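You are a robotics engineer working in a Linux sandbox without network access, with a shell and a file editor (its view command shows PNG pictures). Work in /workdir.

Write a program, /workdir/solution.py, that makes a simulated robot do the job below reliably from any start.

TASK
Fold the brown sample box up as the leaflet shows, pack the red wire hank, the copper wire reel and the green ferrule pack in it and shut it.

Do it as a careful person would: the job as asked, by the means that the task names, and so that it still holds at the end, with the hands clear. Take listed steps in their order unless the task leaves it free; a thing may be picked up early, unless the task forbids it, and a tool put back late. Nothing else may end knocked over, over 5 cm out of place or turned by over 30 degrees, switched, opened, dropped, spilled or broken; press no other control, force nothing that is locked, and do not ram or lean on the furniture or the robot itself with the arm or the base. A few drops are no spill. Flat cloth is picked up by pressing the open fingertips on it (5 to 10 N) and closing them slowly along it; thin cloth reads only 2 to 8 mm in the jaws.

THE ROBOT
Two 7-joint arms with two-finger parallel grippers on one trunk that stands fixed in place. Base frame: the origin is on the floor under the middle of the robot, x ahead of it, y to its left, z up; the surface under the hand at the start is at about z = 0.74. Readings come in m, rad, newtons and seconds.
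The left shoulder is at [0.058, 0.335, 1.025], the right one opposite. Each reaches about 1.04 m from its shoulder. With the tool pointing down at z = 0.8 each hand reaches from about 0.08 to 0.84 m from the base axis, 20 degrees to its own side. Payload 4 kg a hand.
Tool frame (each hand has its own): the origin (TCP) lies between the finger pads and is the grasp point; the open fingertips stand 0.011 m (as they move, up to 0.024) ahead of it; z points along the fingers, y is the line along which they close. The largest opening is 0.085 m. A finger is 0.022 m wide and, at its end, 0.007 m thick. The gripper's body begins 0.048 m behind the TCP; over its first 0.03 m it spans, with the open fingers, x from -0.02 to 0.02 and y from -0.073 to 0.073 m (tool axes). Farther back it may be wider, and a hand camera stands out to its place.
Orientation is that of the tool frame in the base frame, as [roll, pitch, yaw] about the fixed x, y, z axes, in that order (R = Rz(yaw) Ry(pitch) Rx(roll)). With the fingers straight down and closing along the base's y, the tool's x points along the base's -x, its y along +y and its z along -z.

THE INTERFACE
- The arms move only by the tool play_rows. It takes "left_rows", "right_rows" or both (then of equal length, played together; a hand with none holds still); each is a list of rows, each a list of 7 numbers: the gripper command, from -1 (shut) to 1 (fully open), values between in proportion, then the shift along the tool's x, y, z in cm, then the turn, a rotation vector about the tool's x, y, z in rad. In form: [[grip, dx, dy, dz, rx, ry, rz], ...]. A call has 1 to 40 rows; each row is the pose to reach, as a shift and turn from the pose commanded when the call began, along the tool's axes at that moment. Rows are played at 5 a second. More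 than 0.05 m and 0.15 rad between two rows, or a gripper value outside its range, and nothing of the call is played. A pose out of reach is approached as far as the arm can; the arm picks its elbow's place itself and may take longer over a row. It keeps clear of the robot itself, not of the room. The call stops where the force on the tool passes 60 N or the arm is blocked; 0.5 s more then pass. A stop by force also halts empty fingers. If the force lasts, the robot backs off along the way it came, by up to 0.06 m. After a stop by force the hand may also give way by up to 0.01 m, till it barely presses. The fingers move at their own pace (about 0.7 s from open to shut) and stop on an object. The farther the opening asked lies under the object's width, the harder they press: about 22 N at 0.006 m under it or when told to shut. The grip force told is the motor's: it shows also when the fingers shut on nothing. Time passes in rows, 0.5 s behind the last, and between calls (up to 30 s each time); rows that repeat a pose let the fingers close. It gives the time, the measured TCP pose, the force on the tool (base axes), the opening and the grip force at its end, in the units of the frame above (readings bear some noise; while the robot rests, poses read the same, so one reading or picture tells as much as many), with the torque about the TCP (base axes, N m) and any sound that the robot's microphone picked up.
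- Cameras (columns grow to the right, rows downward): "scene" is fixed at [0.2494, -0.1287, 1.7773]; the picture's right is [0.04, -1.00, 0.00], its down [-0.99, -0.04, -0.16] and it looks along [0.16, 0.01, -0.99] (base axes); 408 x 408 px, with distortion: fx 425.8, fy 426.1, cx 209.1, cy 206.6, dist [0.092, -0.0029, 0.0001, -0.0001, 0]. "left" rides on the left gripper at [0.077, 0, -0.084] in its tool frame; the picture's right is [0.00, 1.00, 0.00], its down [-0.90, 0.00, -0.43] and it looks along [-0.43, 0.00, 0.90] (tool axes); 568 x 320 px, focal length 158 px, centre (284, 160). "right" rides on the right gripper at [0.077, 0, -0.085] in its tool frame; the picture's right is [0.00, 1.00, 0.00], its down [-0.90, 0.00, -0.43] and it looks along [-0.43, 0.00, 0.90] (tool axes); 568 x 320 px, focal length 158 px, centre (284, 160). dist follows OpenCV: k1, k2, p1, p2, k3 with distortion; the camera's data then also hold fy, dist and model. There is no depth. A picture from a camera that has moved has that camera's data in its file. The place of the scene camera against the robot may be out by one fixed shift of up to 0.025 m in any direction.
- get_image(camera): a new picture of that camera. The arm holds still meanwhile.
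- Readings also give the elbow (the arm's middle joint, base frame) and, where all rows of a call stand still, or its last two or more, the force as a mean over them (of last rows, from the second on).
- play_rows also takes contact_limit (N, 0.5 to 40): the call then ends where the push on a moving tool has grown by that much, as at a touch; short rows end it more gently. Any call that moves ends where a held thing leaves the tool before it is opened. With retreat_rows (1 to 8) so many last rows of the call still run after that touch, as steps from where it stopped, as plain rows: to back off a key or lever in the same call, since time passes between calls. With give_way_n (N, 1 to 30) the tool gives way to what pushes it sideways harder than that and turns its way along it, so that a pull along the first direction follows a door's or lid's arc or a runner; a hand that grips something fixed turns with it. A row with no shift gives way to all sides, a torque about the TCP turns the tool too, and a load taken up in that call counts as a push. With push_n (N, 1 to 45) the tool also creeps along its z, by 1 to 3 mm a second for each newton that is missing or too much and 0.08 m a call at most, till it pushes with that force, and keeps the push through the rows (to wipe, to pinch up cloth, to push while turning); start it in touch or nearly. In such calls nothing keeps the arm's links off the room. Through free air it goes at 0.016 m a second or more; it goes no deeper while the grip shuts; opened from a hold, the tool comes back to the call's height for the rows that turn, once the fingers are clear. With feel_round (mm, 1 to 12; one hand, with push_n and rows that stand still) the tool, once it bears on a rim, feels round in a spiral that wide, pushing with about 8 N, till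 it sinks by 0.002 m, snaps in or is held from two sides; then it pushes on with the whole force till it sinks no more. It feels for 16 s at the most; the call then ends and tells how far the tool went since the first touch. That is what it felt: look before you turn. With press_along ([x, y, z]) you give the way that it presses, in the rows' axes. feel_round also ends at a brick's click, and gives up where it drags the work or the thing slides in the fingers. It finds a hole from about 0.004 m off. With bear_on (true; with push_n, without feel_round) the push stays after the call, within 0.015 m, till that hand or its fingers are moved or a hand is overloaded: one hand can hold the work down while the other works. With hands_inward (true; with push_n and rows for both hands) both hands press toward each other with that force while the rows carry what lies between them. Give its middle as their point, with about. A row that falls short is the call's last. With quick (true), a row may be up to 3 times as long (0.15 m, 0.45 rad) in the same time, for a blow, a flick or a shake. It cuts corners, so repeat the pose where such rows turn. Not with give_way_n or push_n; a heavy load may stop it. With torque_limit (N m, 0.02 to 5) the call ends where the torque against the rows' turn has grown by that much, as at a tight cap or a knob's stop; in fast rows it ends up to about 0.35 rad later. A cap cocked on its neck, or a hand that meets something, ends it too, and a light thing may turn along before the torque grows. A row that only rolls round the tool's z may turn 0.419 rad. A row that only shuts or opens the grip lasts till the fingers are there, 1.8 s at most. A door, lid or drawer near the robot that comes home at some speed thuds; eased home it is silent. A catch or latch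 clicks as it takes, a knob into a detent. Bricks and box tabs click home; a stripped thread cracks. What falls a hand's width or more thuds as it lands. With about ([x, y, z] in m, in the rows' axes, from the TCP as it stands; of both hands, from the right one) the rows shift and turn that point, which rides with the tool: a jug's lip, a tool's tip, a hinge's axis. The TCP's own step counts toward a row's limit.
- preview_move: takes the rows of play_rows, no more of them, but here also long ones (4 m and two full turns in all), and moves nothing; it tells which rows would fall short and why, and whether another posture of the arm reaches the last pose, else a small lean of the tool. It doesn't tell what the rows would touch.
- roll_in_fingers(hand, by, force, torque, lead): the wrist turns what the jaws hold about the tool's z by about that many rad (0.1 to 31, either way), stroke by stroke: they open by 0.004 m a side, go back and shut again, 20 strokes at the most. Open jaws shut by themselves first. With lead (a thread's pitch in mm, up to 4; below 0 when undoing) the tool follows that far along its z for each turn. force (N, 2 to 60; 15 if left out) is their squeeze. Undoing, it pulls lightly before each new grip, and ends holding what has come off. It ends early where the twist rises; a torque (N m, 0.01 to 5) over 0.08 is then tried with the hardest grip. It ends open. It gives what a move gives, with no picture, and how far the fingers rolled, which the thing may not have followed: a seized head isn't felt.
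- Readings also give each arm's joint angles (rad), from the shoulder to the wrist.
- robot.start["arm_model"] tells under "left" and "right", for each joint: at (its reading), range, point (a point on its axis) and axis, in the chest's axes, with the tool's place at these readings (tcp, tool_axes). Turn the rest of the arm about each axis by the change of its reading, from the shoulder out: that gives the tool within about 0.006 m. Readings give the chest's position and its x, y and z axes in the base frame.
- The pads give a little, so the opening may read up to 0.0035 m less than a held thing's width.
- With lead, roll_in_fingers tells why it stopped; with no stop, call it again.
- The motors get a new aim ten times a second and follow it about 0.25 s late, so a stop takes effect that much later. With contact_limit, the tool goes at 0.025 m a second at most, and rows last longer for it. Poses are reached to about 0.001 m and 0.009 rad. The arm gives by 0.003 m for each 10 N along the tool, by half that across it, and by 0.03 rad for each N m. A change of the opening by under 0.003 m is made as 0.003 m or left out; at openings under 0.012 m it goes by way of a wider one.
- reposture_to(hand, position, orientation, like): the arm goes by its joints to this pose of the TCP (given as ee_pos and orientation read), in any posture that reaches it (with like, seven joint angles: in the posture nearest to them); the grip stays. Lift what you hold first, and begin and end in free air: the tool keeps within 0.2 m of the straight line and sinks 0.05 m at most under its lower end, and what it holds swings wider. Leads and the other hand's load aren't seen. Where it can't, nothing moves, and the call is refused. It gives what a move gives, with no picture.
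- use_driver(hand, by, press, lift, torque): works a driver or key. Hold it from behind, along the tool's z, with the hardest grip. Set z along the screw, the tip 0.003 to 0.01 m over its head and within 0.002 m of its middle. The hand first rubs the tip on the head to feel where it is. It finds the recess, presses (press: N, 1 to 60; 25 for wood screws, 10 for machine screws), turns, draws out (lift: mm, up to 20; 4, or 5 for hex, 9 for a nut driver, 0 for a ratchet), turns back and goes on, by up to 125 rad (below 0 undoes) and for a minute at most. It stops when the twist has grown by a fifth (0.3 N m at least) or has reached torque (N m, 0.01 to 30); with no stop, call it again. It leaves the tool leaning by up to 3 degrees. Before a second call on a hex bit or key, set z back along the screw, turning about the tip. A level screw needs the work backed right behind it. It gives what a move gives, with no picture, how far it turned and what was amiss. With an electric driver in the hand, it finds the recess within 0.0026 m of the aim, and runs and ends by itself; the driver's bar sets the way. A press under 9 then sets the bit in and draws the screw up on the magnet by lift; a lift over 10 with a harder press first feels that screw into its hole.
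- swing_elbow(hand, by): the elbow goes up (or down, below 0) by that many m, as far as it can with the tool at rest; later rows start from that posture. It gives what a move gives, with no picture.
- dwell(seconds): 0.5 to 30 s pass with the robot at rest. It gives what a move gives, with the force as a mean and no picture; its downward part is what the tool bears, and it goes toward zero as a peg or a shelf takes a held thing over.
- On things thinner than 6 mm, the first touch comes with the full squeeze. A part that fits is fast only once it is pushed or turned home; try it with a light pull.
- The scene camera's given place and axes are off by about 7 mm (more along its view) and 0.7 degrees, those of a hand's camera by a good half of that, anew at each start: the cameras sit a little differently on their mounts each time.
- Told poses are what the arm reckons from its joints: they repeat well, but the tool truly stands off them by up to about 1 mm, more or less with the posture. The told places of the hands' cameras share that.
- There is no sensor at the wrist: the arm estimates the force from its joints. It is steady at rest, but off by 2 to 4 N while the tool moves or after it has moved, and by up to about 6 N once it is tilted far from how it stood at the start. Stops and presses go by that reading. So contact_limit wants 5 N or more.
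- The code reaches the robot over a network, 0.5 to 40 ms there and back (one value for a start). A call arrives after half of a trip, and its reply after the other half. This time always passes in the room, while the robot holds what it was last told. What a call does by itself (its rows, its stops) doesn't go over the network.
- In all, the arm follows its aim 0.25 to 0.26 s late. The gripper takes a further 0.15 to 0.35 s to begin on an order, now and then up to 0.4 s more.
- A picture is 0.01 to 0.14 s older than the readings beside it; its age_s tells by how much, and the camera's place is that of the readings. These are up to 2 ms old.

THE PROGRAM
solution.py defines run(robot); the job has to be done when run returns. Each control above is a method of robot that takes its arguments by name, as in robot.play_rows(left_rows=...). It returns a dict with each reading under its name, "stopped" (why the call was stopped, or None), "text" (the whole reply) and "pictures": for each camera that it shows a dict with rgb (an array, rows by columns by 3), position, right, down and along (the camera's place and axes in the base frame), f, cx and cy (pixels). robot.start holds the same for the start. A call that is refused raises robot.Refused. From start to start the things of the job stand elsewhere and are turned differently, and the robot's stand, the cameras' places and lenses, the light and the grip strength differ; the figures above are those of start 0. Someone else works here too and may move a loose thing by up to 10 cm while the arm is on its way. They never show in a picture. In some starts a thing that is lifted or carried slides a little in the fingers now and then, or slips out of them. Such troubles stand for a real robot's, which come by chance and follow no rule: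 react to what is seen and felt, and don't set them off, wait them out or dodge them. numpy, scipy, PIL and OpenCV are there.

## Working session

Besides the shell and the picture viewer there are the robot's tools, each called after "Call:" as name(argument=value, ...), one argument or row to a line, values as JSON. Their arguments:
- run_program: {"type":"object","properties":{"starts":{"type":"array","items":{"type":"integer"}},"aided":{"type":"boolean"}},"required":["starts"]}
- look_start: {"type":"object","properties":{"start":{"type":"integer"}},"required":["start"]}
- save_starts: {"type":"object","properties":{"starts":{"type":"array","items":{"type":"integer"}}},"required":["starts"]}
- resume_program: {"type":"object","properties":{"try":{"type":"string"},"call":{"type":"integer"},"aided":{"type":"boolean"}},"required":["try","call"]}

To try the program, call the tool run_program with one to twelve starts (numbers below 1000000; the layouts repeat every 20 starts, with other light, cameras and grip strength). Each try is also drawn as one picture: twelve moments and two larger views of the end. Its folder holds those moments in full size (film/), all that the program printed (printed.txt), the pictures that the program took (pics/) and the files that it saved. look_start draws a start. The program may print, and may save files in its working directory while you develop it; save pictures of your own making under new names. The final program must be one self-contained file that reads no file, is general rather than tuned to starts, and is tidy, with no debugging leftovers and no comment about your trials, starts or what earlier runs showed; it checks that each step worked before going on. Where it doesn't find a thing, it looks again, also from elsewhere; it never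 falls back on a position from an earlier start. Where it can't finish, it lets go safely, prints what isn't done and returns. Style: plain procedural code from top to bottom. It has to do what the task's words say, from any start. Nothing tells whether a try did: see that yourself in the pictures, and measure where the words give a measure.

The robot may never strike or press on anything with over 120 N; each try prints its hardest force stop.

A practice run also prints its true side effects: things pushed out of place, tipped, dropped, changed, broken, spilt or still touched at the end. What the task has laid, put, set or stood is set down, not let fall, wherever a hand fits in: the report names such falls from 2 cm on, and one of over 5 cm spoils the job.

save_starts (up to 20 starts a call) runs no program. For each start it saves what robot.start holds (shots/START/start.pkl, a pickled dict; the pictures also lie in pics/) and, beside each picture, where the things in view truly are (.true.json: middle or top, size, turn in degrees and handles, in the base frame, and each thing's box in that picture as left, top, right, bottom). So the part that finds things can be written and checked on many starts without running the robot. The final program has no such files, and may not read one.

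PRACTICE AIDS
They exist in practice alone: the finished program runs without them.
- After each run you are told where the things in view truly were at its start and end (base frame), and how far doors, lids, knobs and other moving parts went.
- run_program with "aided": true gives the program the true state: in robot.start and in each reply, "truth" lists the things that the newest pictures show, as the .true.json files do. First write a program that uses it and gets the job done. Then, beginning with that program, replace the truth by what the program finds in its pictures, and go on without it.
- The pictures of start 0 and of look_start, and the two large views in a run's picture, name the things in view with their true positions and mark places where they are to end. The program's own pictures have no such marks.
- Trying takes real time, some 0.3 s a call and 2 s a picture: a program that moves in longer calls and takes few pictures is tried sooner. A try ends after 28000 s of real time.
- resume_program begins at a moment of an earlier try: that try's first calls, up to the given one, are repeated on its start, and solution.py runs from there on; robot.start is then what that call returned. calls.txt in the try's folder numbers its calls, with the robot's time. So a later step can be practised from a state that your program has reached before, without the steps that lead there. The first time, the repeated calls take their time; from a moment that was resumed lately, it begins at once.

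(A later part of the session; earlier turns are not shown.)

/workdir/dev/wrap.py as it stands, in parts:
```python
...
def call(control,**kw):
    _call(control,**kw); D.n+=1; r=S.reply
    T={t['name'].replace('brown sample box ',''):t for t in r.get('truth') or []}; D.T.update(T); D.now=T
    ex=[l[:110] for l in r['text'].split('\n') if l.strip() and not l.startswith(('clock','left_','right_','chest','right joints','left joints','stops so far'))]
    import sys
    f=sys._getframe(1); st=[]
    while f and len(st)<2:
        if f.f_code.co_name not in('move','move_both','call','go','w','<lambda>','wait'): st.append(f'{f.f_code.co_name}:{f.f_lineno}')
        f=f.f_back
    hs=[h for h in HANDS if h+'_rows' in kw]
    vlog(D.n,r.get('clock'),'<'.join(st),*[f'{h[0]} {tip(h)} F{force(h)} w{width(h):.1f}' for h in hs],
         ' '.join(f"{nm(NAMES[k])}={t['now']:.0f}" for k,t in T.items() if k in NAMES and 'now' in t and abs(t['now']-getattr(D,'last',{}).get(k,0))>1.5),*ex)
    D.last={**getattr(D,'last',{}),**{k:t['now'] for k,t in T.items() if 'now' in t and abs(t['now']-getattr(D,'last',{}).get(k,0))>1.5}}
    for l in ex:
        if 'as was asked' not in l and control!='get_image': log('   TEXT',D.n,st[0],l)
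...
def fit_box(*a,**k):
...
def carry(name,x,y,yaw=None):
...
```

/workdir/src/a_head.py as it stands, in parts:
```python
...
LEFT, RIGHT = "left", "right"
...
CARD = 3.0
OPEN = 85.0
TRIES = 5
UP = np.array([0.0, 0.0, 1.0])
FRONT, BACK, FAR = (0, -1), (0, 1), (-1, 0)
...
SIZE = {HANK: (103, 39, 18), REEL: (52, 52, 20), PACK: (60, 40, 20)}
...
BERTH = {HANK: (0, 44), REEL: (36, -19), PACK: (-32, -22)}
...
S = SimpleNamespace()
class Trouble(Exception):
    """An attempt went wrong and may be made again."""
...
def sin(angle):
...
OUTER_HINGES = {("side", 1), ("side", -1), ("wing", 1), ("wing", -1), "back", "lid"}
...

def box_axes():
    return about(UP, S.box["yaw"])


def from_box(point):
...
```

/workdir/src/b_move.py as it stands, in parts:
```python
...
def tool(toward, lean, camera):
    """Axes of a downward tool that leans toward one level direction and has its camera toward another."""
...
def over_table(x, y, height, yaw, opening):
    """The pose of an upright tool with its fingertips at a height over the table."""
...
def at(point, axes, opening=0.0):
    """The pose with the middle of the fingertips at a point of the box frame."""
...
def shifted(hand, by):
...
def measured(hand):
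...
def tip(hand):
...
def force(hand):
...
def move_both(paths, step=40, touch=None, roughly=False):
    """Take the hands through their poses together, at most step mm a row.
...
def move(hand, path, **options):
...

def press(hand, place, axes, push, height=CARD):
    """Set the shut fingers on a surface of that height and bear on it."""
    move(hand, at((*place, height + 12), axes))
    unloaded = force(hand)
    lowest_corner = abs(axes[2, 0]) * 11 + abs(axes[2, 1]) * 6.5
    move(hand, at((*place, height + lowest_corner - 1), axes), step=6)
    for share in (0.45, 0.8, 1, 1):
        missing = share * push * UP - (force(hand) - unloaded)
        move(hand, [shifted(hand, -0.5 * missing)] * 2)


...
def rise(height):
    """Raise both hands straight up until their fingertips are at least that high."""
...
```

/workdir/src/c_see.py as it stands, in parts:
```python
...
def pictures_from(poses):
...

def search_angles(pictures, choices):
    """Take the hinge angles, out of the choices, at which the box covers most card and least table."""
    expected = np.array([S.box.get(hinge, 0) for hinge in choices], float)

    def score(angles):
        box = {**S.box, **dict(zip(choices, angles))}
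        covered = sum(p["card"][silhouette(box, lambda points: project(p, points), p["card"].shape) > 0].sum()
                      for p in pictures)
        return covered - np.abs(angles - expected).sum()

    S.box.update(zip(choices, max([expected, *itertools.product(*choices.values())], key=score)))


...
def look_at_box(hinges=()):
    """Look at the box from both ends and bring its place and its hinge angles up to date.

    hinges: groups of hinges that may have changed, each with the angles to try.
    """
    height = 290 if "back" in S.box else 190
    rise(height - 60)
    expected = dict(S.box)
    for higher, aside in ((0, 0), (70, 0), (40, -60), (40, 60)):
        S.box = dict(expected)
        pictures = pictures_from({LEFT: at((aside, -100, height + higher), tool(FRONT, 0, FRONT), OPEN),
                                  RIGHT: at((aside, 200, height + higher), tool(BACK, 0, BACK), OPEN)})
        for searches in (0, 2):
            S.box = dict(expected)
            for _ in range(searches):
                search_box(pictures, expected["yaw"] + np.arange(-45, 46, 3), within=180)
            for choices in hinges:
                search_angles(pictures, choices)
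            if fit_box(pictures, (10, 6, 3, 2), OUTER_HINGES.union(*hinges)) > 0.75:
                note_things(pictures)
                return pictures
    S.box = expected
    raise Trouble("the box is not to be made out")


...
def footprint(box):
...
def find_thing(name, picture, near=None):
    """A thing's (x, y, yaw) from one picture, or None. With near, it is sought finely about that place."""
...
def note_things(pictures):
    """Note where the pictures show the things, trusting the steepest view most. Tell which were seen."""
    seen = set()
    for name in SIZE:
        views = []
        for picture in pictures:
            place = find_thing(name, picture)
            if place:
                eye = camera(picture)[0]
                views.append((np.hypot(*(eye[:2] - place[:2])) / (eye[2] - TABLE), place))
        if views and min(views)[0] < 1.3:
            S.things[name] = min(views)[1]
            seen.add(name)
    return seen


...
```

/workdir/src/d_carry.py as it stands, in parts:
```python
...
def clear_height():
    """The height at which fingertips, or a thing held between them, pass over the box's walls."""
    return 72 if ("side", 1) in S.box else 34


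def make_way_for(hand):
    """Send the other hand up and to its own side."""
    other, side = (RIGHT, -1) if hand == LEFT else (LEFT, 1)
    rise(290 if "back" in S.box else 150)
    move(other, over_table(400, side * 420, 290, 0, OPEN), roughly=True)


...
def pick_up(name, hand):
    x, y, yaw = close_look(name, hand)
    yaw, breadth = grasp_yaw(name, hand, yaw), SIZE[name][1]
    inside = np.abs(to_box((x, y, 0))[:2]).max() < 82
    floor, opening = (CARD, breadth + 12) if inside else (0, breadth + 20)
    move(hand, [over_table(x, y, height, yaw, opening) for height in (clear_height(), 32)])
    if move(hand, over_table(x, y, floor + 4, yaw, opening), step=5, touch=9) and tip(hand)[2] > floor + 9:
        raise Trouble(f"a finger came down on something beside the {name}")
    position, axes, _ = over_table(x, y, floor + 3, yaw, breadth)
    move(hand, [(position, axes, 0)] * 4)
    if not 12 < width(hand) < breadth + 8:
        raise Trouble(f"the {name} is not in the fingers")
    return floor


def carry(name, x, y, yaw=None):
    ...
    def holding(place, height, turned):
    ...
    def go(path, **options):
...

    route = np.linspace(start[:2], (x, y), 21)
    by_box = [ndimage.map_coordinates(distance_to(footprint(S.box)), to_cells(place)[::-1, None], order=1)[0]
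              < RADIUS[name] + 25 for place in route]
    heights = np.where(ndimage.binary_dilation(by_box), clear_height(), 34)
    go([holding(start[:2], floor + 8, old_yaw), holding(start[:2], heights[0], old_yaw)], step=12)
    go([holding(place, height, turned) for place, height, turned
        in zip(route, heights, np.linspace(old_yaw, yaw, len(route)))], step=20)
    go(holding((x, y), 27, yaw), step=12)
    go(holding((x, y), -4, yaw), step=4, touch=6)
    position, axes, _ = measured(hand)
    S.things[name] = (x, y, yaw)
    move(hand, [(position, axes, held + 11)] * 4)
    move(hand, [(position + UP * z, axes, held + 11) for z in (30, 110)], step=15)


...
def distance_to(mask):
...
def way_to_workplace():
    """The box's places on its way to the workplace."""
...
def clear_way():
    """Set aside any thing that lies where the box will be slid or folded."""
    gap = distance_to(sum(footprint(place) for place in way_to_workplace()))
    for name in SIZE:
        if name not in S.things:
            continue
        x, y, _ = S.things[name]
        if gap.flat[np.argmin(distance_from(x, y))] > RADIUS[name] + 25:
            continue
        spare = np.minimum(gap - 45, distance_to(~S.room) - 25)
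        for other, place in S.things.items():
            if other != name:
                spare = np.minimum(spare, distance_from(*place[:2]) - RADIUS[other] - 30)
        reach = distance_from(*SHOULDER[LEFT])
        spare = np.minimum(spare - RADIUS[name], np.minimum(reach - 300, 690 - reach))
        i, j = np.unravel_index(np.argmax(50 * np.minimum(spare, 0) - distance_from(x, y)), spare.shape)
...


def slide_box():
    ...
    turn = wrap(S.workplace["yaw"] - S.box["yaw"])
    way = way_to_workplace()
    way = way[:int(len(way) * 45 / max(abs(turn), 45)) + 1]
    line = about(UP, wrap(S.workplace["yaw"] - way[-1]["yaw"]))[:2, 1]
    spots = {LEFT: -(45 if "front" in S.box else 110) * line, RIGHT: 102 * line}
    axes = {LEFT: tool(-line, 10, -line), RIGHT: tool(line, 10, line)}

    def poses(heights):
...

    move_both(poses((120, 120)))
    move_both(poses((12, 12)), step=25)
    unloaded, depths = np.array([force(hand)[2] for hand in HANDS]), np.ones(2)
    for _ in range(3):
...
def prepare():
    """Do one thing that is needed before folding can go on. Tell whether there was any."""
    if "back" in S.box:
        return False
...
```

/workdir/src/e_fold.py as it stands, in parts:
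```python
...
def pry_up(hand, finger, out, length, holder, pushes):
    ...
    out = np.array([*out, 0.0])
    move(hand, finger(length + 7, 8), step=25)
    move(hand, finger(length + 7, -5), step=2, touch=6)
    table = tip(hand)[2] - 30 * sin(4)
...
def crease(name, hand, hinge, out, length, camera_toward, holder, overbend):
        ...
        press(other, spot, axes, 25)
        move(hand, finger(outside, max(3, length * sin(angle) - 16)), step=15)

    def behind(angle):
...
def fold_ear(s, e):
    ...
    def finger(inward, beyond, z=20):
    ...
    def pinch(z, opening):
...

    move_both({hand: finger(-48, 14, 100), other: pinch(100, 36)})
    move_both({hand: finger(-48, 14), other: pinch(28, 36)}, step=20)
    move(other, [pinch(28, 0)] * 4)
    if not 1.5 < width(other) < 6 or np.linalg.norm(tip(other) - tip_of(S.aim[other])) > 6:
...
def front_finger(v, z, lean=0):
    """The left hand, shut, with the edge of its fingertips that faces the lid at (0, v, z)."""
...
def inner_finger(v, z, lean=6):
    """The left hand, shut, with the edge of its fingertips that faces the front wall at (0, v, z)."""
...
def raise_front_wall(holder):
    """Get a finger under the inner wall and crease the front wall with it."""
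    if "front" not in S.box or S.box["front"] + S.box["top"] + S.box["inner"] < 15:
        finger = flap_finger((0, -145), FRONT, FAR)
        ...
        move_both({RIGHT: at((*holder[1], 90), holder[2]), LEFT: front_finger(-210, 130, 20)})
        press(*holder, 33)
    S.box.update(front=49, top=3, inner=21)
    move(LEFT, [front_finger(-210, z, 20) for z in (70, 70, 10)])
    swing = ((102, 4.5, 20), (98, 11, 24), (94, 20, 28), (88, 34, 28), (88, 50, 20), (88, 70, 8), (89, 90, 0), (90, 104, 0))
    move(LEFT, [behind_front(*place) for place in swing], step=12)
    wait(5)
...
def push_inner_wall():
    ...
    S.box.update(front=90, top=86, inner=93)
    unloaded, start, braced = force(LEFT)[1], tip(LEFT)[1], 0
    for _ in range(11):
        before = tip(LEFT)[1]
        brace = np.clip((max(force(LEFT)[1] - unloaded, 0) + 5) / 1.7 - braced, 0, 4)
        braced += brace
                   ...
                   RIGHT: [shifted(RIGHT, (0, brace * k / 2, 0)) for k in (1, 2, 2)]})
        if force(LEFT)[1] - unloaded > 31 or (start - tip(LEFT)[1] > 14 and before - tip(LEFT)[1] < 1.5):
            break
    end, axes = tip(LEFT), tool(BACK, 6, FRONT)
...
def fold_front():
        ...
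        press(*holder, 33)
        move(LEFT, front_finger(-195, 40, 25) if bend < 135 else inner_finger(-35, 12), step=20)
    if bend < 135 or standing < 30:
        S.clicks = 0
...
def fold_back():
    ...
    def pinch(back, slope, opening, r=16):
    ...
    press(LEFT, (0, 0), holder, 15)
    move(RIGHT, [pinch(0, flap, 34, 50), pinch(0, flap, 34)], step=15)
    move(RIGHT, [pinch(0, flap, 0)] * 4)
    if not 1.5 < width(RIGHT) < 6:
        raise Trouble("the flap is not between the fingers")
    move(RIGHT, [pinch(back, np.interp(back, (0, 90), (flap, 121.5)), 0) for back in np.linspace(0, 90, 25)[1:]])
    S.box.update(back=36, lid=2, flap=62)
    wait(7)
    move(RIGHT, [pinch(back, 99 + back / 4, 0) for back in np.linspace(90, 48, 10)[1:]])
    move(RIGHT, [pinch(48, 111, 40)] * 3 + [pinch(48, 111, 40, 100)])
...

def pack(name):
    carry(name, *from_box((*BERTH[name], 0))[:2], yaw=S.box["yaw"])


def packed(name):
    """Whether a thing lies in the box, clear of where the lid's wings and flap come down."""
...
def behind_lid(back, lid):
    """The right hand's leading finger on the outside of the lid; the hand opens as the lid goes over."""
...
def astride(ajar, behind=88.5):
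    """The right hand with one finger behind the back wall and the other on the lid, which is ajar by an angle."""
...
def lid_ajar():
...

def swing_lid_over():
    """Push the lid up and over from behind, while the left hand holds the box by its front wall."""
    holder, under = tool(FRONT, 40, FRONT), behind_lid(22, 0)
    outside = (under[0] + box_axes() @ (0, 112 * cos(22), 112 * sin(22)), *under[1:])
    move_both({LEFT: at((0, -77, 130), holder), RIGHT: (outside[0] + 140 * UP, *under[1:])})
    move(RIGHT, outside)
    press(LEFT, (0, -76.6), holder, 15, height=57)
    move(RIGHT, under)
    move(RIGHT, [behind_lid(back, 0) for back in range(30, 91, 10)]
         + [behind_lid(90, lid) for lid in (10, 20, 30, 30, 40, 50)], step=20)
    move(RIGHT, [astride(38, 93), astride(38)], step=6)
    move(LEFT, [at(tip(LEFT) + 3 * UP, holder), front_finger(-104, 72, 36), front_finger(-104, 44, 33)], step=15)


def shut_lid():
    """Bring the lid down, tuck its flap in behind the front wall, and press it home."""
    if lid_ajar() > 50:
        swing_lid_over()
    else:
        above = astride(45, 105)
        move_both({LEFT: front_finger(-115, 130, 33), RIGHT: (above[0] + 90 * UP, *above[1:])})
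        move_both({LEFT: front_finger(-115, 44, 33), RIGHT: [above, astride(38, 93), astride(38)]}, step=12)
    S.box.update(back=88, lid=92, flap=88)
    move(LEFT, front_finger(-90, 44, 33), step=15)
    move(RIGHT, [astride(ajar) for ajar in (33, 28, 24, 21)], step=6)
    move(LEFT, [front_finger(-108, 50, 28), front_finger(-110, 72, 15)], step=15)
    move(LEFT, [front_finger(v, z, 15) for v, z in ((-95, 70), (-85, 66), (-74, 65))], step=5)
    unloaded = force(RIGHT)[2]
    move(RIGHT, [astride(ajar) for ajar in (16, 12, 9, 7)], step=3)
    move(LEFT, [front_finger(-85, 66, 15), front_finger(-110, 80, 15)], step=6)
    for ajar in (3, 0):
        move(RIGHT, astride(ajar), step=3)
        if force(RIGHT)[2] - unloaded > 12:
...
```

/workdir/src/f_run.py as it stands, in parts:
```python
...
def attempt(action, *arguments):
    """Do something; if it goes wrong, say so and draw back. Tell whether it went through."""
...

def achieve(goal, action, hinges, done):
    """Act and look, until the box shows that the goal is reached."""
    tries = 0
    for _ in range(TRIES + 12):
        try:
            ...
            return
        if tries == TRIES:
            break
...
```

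View /workdir/v.png

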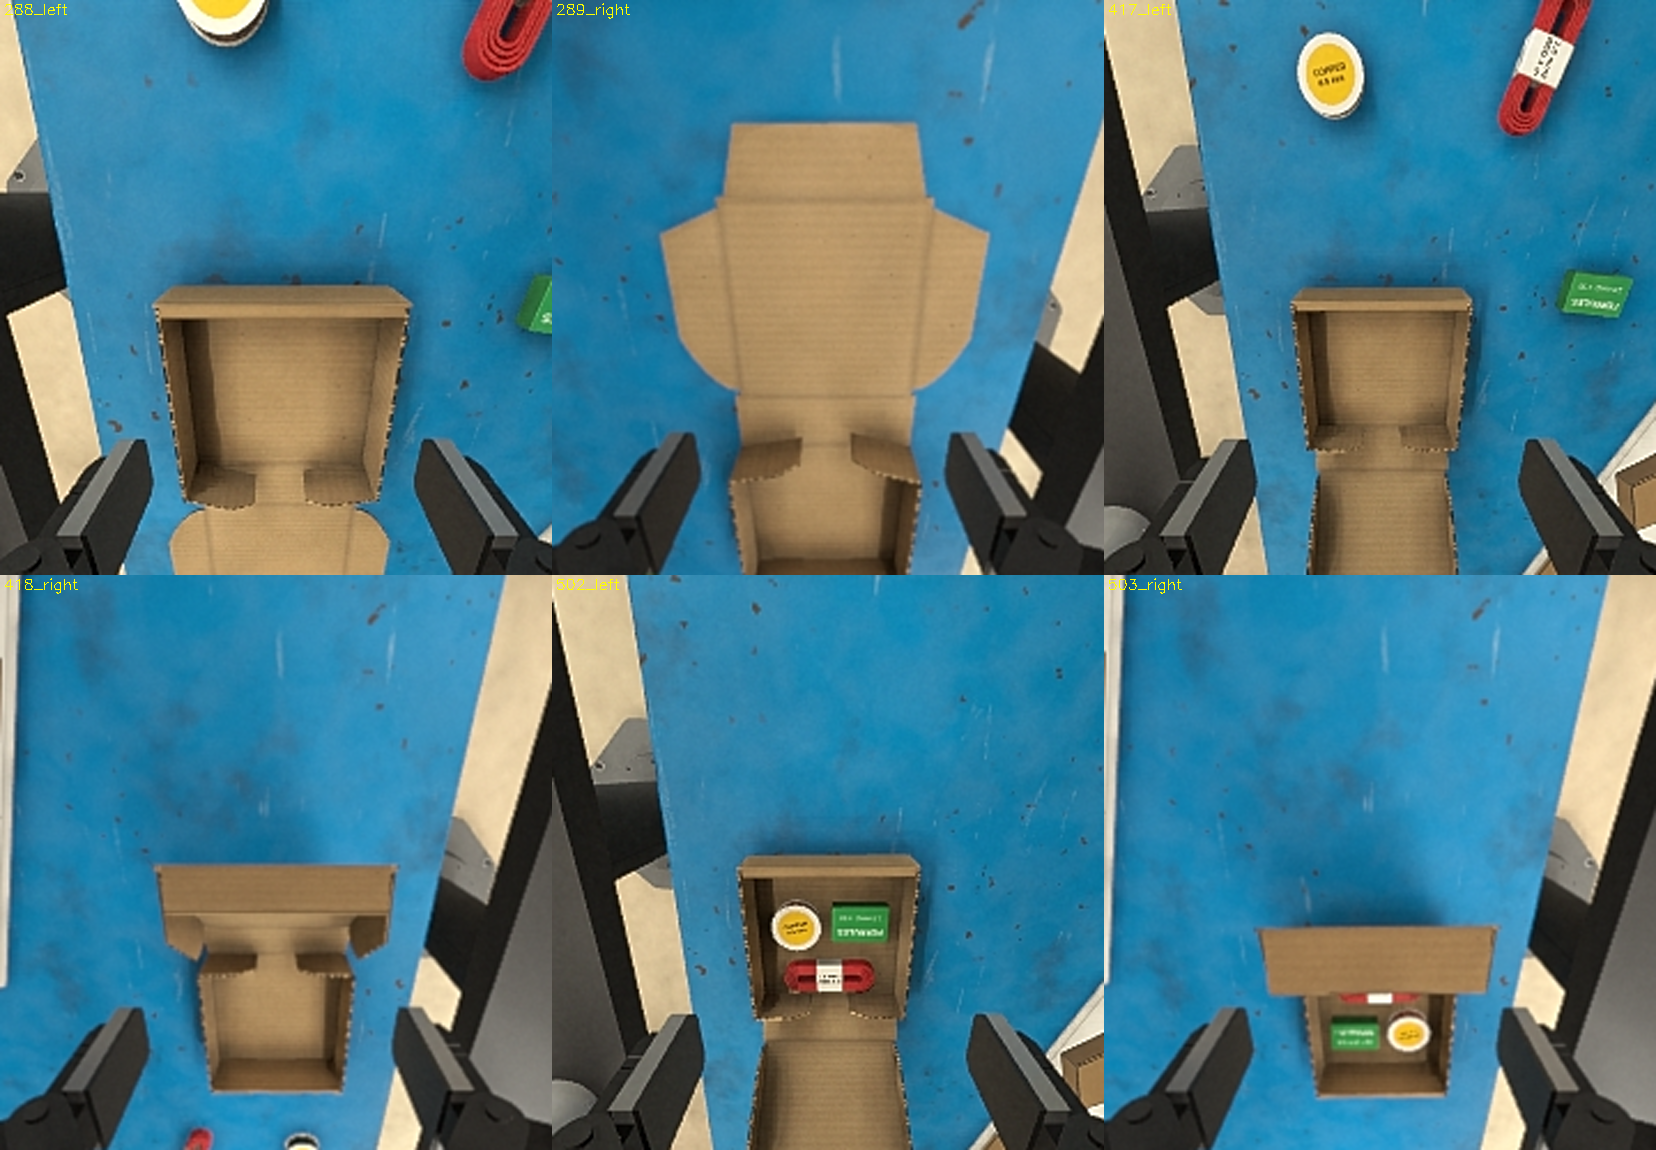

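```bash
cd /workdir; cat > ed.py <<'E'
def sub(f,a,b,n=1):
    f='/workdir/src/'+{'a':'a_head','b':'b_move','c':'c_see','d':'d_carry','e':'e_fold','f':'f_run'}[f]+'.py'
    s=open(f).read(); assert s.count(a)==n,(f,a,s.count(a)); open(f,'w').write(s.replace(a,b))
E
python3 - <<'E'
from ed import sub
sub('a','''def box_axes():''','''def raised(hinge):
    return S.box.get(hinge, 0) > 15


def box_axes():''')
sub('b','''def press(hand, place, axes, push, height=CARD):
    """Set the shut fingers on a surface of that height and bear on it."""
    move(hand, at((*place, height + 12), axes))
''','''def approach(paths):
    """Move slowly through what should be free air."""
    if move_both(paths, step=10, touch=15):
        raise Trouble("something is in the way of the fingers")


def press(hand, place, axes, push, height=CARD):
    """Set the shut fingers on a surface of that height and bear on it."""
    approach({hand: at((*place, height + 12), axes)})
''')
sub('c','height = 290 if "back" in S.box else 190','height = 290 if raised("back") else 190')
sub('c','''            for choices in hinges:
                search_angles(pictures, choices)
            if fit_box(pictures, (10, 6, 3, 2), OUTER_HINGES.union(*hinges)) > 0.75:
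''','''            for reaches in ((10, 6, 3), (6, 3, 2)):
                for choices in hinges:
                    search_angles(pictures, choices, expected)
                share = fit_box(pictures, reaches, OUTER_HINGES.union(*hinges))
            if share > 0.8:
''')
sub('c','''def search_angles(pictures, choices):''','''def search_angles(pictures, choices, expected_box):''')
sub('c','''np.array([S.box.get(hinge, 0) for hinge in choices], float)''','''np.array([expected_box.get(hinge, 0) for hinge in choices], float)''')
sub('d','''    return 72 if ("side", 1) in S.box else 34''','''    return 72 if raised(("side", 1)) else 34''')
sub('d','''rise(290 if "back" in S.box else 150)''','''rise(290 if raised("back") else 150)''')
sub('d','''    move(hand, [over_table(x, y, height, yaw, opening) for height in (clear_height(), 32)])
''','''    move(hand, over_table(x, y, clear_height(), yaw, opening))
''')
sub('d','''    go(holding((x, y), 27, yaw), step=12)
    go(holding((x, y), -4, yaw), step=4, touch=6)
    position, axes, _ = measured(hand)
''','''    go(holding((x, y), -4, yaw), step=4, touch=7)
    position, axes, _ = measured(hand)
''')
sub('d','''    gap = distance_to(sum(footprint(place) for place in way_to_workplace()))
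''','''    way = way_to_workplace()
    finger_room = [dict(place, y=place["y"] + 25) for place in (way[0], way[-1])]
    gap = distance_to(sum(footprint(place) for place in way + finger_room))
''')
sub('d','''(45 if "front" in S.box else 110)''','''(45 if raised("front") else 110)''')
sub('d','''    move_both(poses((120, 120)))
    move_both(poses((12, 12)), step=25)
''','''    move_both(poses((clear_height() + 20,) * 2))
    approach(poses((12, 12)))
''')
sub('d','''    if "back" in S.box:''','''    if raised("back"):''')
sub('e','''    move(hand, finger(length + 7, 8), step=25)
''','''    approach({hand: finger(length + 7, 8)})
''')
sub('e','''        move(hand, finger(outside, max(3, length * sin(angle) - 16)), step=15)
''','''        approach({hand: finger(outside, max(3, length * sin(angle) - 16))})
''')
sub('e','''    move_both({hand: finger(-48, 14, 100), other: pinch(100, 36)})
    move_both({hand: finger(-48, 14), other: pinch(28, 36)}, step=20)
''','''    move_both({hand: finger(-48, 14, 85), other: pinch(85, 36)})
    approach({hand: finger(-48, 14), other: pinch(28, 36)})
''')
sub('e','''    if "front" not in S.box or S.box["front"] + S.box["top"] + S.box["inner"] < 15:''','''    if sum(S.box.get(hinge, 0) for hinge in ("front", "top", "inner")) < 15:''')
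sub('e','''        press(*holder, 33)
    S.box.update(front=49, top=3, inner=21)
    move(LEFT, [front_finger(-210, z, 20) for z in (70, 70, 10)])
''','''        press(*holder, 33)
    move(LEFT, [front_finger(-210, 70, 20)] * 2)
    approach({LEFT: front_finger(-210, 10, 20)})
    S.box.update(front=49, top=3, inner=21)
''')
sub('e','''    unloaded, start, braced = force(LEFT)[1], tip(LEFT)[1], 0
    for _ in range(11):
        before = tip(LEFT)[1]
''','''    move(RIGHT, [shifted(RIGHT, -3 * UP)] * 2)
    unloaded, braced = force(LEFT)[1], 0
    for _ in range(10):
''')
sub('e','''        if force(LEFT)[1] - unloaded > 31 or (start - tip(LEFT)[1] > 14 and before - tip(LEFT)[1] < 1.5):
''','''        if force(LEFT)[1] - unloaded > 28 or tip(RIGHT)[1] - tip(LEFT)[1] > 110.7:
''')
sub('e','''        move(LEFT, front_finger(-195, 40, 25) if bend < 135 else inner_finger(-35, 12), step=20)
''','''        approach({LEFT: front_finger(-195, 40, 25) if bend < 135 else inner_finger(-35, 12)})
''')
sub('e','''    move(RIGHT, [pinch(0, flap, 34, 50), pinch(0, flap, 34)], step=15)
''','''    approach({RIGHT: pinch(0, flap, 34)})
''')
sub('e','''    move(RIGHT, [pinch(back, np.interp(back, (0, 90), (flap, 121.5)), 0) for back in np.linspace(0, 90, 25)[1:]])
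    S.box.update(back=36, lid=2, flap=62)
''','''    S.box.update(back=36, lid=2, flap=62)
    move(RIGHT, [pinch(back, np.interp(back, (0, 90), (flap, 121.5)), 0) for back in np.linspace(0, 90, 25)[1:]])
''')
sub('e','''def pack(name):
    carry(name, *from_box((*BERTH[name], 0))[:2], yaw=S.box["yaw"])
''','''def pack_next():
    name = next(name for name in SIZE if not packed(name))
    carry(name, *from_box((*BERTH[name], 0))[:2], yaw=S.box["yaw"])


def look_inside():
    """Look into the box from straight above and note what lies in it."""
    picture, = pictures_from({LEFT: at((60, -10, 150), tool(FAR, 0, FAR), OPEN)})
    for name in SIZE:
        place = find_thing(name, picture, near=(S.box["x"], S.box["y"]))
        if place:
            S.things[name] = place
        elif packed(name):
            del S.things[name]
''')
a=open('src/e_fold.py').read(); i=a.index('def swing_lid_over'); j=a.index('    S.box.update(back=88')
a=a[:i]+'''def swing_lid_over():
    """Push the lid up and over from behind, while the left hand holds the box by its front wall.

    A lid whose hinge is still stiff is pushed near its far end, which creases that hinge. One whose
    hinge is soft would fold before the back wall stands, so both fingers come in low.
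    """
    holder = tool(FRONT, 40, FRONT)
    if S.box["lid"] < 12:
        under = behind_lid(22, 0)
        start = (under[0] + box_axes() @ (0, 104, 42), *under[1:])
        path = [under] + [behind_lid(back, 0) for back in range(30, 91, 10)]
        path += [behind_lid(90, lid) for lid in (10, 20, 30, 30, 40, 50)]
    else:
        start, path = astride(38, 340), [astride(38, 130)]
    move_both({LEFT: at((0, -77, 130), holder), RIGHT: (start[0] + 150 * UP, *start[1:])})
    move(RIGHT, start)
    press(LEFT, (0, -76.6), holder, 15, height=57)
    move(RIGHT, path, step=20)
    move(RIGHT, [astride(38, 93), astride(38)], step=6)
    move(LEFT, [at(tip(LEFT) + 3 * UP, holder), front_finger(-104, 72, 36)], step=15)


def shut_lid():
    """Bring the lid down, tuck its flap in behind the front wall, and press it home."""
    if lid_ajar() > 50:
        swing_lid_over()
    else:
        above = astride(45, 105)
        move_both({LEFT: front_finger(-125, 130, 33), RIGHT: (above[0] + 90 * UP, *above[1:])})
        approach({LEFT: front_finger(-125, 72, 33), RIGHT: [above, astride(38, 93), astride(38)]})
    approach({LEFT: front_finger(-104, 44, 33)})
'''+a[j:]
open('src/e_fold.py','w').write(a)
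sub('f','''def achieve(goal, action, hinges, done):''','''def achieve(goal, action, hinges, done, most=TRIES):''')
sub('f','''    for _ in range(TRIES + 12):''','''    for _ in range(most + 12):''')
sub('f','''        if tries == TRIES:''','''        if tries == most:''')
sub('f','''    for name in SIZE:
        achieve(f"packing the {name}", lambda: pack(name), [], lambda: packed(name))
''','''    achieve("packing the three things", pack_next, [], lambda: attempt(look_inside) and all(map(packed, SIZE)), most=12)
''')
E
sed -i "s/not in('move','move_both',/not in('approach','move','move_both',/" dev/wrap.py
./mk from=042_21:shut_box; grep -n '^4[12][0-9] ' runs/042_start21/calls.txt | head -14 | cut -c1-80; head -3 runs/042_start21/calls.txt | cut -c1-100
```

```text
resume /workdir/runs/042_start21 call 421
410:410 736.7 s play_rows
411:411 738.5 s play_rows
412:412 739.9 s play_rows
413:413 744.8 s play_rows
414:414 746.1 s play_rows
415:415 748.2 s play_rows
416:416 750.0 s play_rows
417:417 752.2 s play_rows
418:418 754.1 s play_rows
419:419 757.1 s play_rows
420:420 757.1 s get_image
421:421 757.1 s get_image
422:422 762.1 s play_rows
423:423 763.4 s play_rows
1 8.7 s reposture_to
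2 16.8 s reposture_to
3 17.7 s play_rows
```

```bash
cd /workdir; ls; wc -l src/*; cat mk
```

```text
dev
ed.py
fit.py
geo.py
geo2.py
lg
ls_
m0.png
m1.png
mk
pics
pv
pz
runs
shots
solution.py
src
start0
t1.py
t2.py
t3.py
t4.py
t5.py
tab.py
tab2.py
top.py
v.png
v2.png
vb
  158 src/a_head.py
  216 src/b_move.py
  310 src/c_see.py
  188 src/d_carry.py
  349 src/e_fold.py
  101 src/f_run.py
 1322 total
#!/usr/bin/env python3
# mk [final] [stop=stage] [from=run:stage] [x=extra]
import sys,glob,pickle,zlib,base64
a=dict((x.split('=')+[1])[:2] for x in sys.argv[1:])
s=''.join(open(f).read() for f in sorted(glob.glob('/workdir/src/*.py')))
if 'final' not in a:
    R=None
    if 'from' in a:
        r,st=a['from'].split(':'); d=glob.glob('/workdir/runs/'+(r.replace('_','_start') if '_' in r else r+'*'))[0]
        n,S=pickle.load(open(f'{d}/state_{st}.pkl','rb')); R=(st,base64.b64encode(zlib.compress(pickle.dumps(S))).decode(),n); print('resume',d,'call',n)
    s+=f"\nRESUME={R!r}\nSTOP={a.get('stop')!r}\n"+open('/workdir/dev/wrap.py').read()
    if 'x' in a: s+=open(f"/workdir/dev/{a['x']}.py").read()
open('/workdir/solution.py','w').write(s); compile(s,'solution.py','exec')
```

Call:
resume_program(
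  try="042_start21",
  call=421,
  aided=true,
)

```text
start 21: the program crashed; ended at 757 s after 0 calls; force stops 0; side effects: none; picture: runs/043_start21/film.png
truly, at the start (base frame, m): brown sample box middle [0.432, -0.232, 0.741], turned -154.0 degrees; red wire hank middle [0.536, 0.187, 0.749], turned -108.0 degrees; brown sample box inside top [0.432, -0.233, 0.743], turned -154.0 degrees; copper wire reel middle [0.385, 0.072, 0.75], turned 21.0 degrees; green ferrule pack middle [0.582, 0.018, 0.75], turned 175.0 degrees; brown sample box back wall middle [0.481, -0.334, 0.741], turned to -0.0 degrees (shut 90.0, open 0.0); brown sample box left side middle [0.529, -0.185, 0.741], turned to -0.0 degrees (shut 90.0, open 0.0); brown sample box left back ear middle [0.578, -0.287, 0.741], turned to 0.0 degrees (shut 90.0, open 0.0); brown sample box left front ear middle [0.48, -0.084, 0.741], turned to -0.0 degrees (shut 90.0, open 0.0); brown sample box right side middle [0.334, -0.278, 0.741], turned to -0.0 degrees (shut 90.0, open 0.0); brown sample box inner wall middle [0.357, -0.076, 0.741], turned to -0.0 degrees (shut 90.0, open 0.0); brown sample box right back ear middle [0.383, -0.38, 0.741], turned to 0.0 degrees (shut 90.0, open 0.0); brown sample box front wall middle [0.383, -0.13, 0.741], turned to -0.0 degrees (shut 90.0, open 0.0); brown sample box wall top middle [0.37, -0.103, 0.741], turned to -0.0 degrees (shut 90.0, open 0.0); brown sample box lid middle [0.527, -0.431, 0.741], turned to 0.0 degrees (shut 90.0, open 0.0); brown sample box left lid wing middle [0.617, -0.392, 0.741], turned to 0.0 degrees (shut 90.0, open 0.0)
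truly, at the end (base frame, m): brown sample box middle [0.433, -0.054, 0.741], turned -178.0 degrees; red wire hank middle [0.435, -0.101, 0.752], turned 2.0 degrees; brown sample box inside top [0.433, -0.055, 0.743], turned -178.0 degrees; copper wire reel middle [0.397, -0.038, 0.753], turned 14.0 degrees; green ferrule pack middle [0.465, -0.033, 0.753], turned -179.0 degrees; brown sample box lid flap middle [0.439, -0.274, 0.922], turned to 55.0 degrees (shut 90.0, open 0.0); brown sample box lid middle [0.438, -0.233, 0.835], turned to 22.3 degrees (shut 90.0, open 0.0); brown sample box left lid wing middle [0.513, -0.216, 0.85], turned to 94.9 degrees (shut 90.0, open 0.0); brown sample box right lid wing middle [0.362, -0.221, 0.85], turned to 93.8 degrees (shut 90.0, open 0.0); brown sample box wall top middle [0.43, 0.03, 0.795], turned to 75.1 degrees (shut 90.0, open 0.0); brown sample box inner wall middle [0.43, 0.026, 0.77], turned to 103.8 degrees (shut 90.0, open 0.0); brown sample box front wall middle [0.43, 0.033, 0.768], turned to 89.7 degrees (shut 90.0, open 0.0); brown sample box left front ear middle [0.483, 0.031, 0.769], turned to 89.9 degrees (shut 90.0, open 0.0); brown sample box right front ear middle [0.377, 0.028, 0.769], turned to 89.9 degrees (shut 90.0, open 0.0); brown sample box back wall middle [0.436, -0.163, 0.756], turned to 31.7 degrees (shut 90.0, open 0.0); brown sample box left back ear middle [0.488, -0.136, 0.769], turned to 88.0 degrees (shut 90.0, open 0.0)
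truly, parts that move: brown sample box back wall turns from 90 (shut) to 0 (open) degrees: -0 at the start, -0.2 to 71.4 on the way, 31.7 at the end; brown sample box left side turns from 90 (shut) to 0 (open) degrees: -0 at the start, -0 to 156.8 on the way, 88.4 at the end; brown sample box left back ear turns from 90 (shut) to 0 (open) degrees: 0 at the start, -64.5 to 157.6 on the way, 88 at the end; brown sample box left front ear turns from 90 (shut) to 0 (open) degrees: -0 at the start, -64.5 to 157.3 on the way, 89.9 at the end; brown sample box right side turns from 90 (shut) to 0 (open) degrees: -0 at the start, -0 to 157.4 on the way, 88.4 at the end; brown sample box inner wall turns from 90 (shut) to 0 (open) degrees: -0 at the start, -0 to 109 on the way, 103.8 at the end; brown sample box right back ear turns from 90 (shut) to 0 (open) degrees: 0 at the start, -66.8 to 155.1 on the way, 88 at the end; brown sample box front wall turns from 90 (shut) to 0 (open) degrees: -0 at the start, -0.1 to 90.6 on the way, 89.7 at the end
solution.py:1162: RuntimeWarning: invalid value encountered in arcsin
  axes = tool(BACK, ajar + np.degrees(np.arcsin(below_lid / OPEN)), FAR)
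Traceback (most recent call last):
  File "solution.py", line 1418, in run
    _run(robot)
    ~~~~^^^^^^^
  File "solution.py", line 1318, in run
    shut_box()
    ~~~~~~~~^^
  File "solution.py", line 1411, in w
    return f(*a)
  File "solution.py", line 1303, in shut_box
    achieve("shutting the lid", shut_lid, hinges, lambda: stands("back", 80, 98) and abs(lid_ajar()) < 6)
    ~~~~~~~^^^^^^^^^^^^^^^^^^^^^^^^^^^^^^^^^^^^^^^^^^^^^^^^^^^^^^^^^^^^^^^^^^^^^^^^^^^^^^^^^^^^^^^^^^^^^^
  File "solution.py", line 1242, in achieve
    action()
    ~~~~~~^^
  File "solution.py", line 1195, in shut_lid
    swing_lid_over()
    ~~~~~~~~~~~~~~^^
  File "solution.py", line 1184, in swing_lid_over
    move_both({LEFT: at((0, -77, 130), holder), RIGHT: (start[0] + 150 * UP, *start[1:])})
    ~~~~~~~~~^^^^^^^^^^^^^^^^^^^^^^^^^^^^^^^^^^^^^^^^^^^^^^^^^^^^^^^^^^^^^^^^^^^^^^^^^^^^^
  File "solution.py", line 289, in move_both
    pieces = subdivide({hand: path if isinstance(path, list) else [path] for hand, path in paths.items()}, step)
  File "solution.py", line 277, in subdivide
    parts = max(parts, int(np.ceil(max(distance / step, turn_size(hand, path[i], path[i + 1]) / 0.14))))
                       ~~~^^^^^^^^^^^^^^^^^^^^^^^^^^^^^^^^^^^^^^^^^^^^^^^^^^^^^^^^^^^^^^^^^^^^^^^^^^^^^
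ValueError: cannot convert float NaN to integer
```

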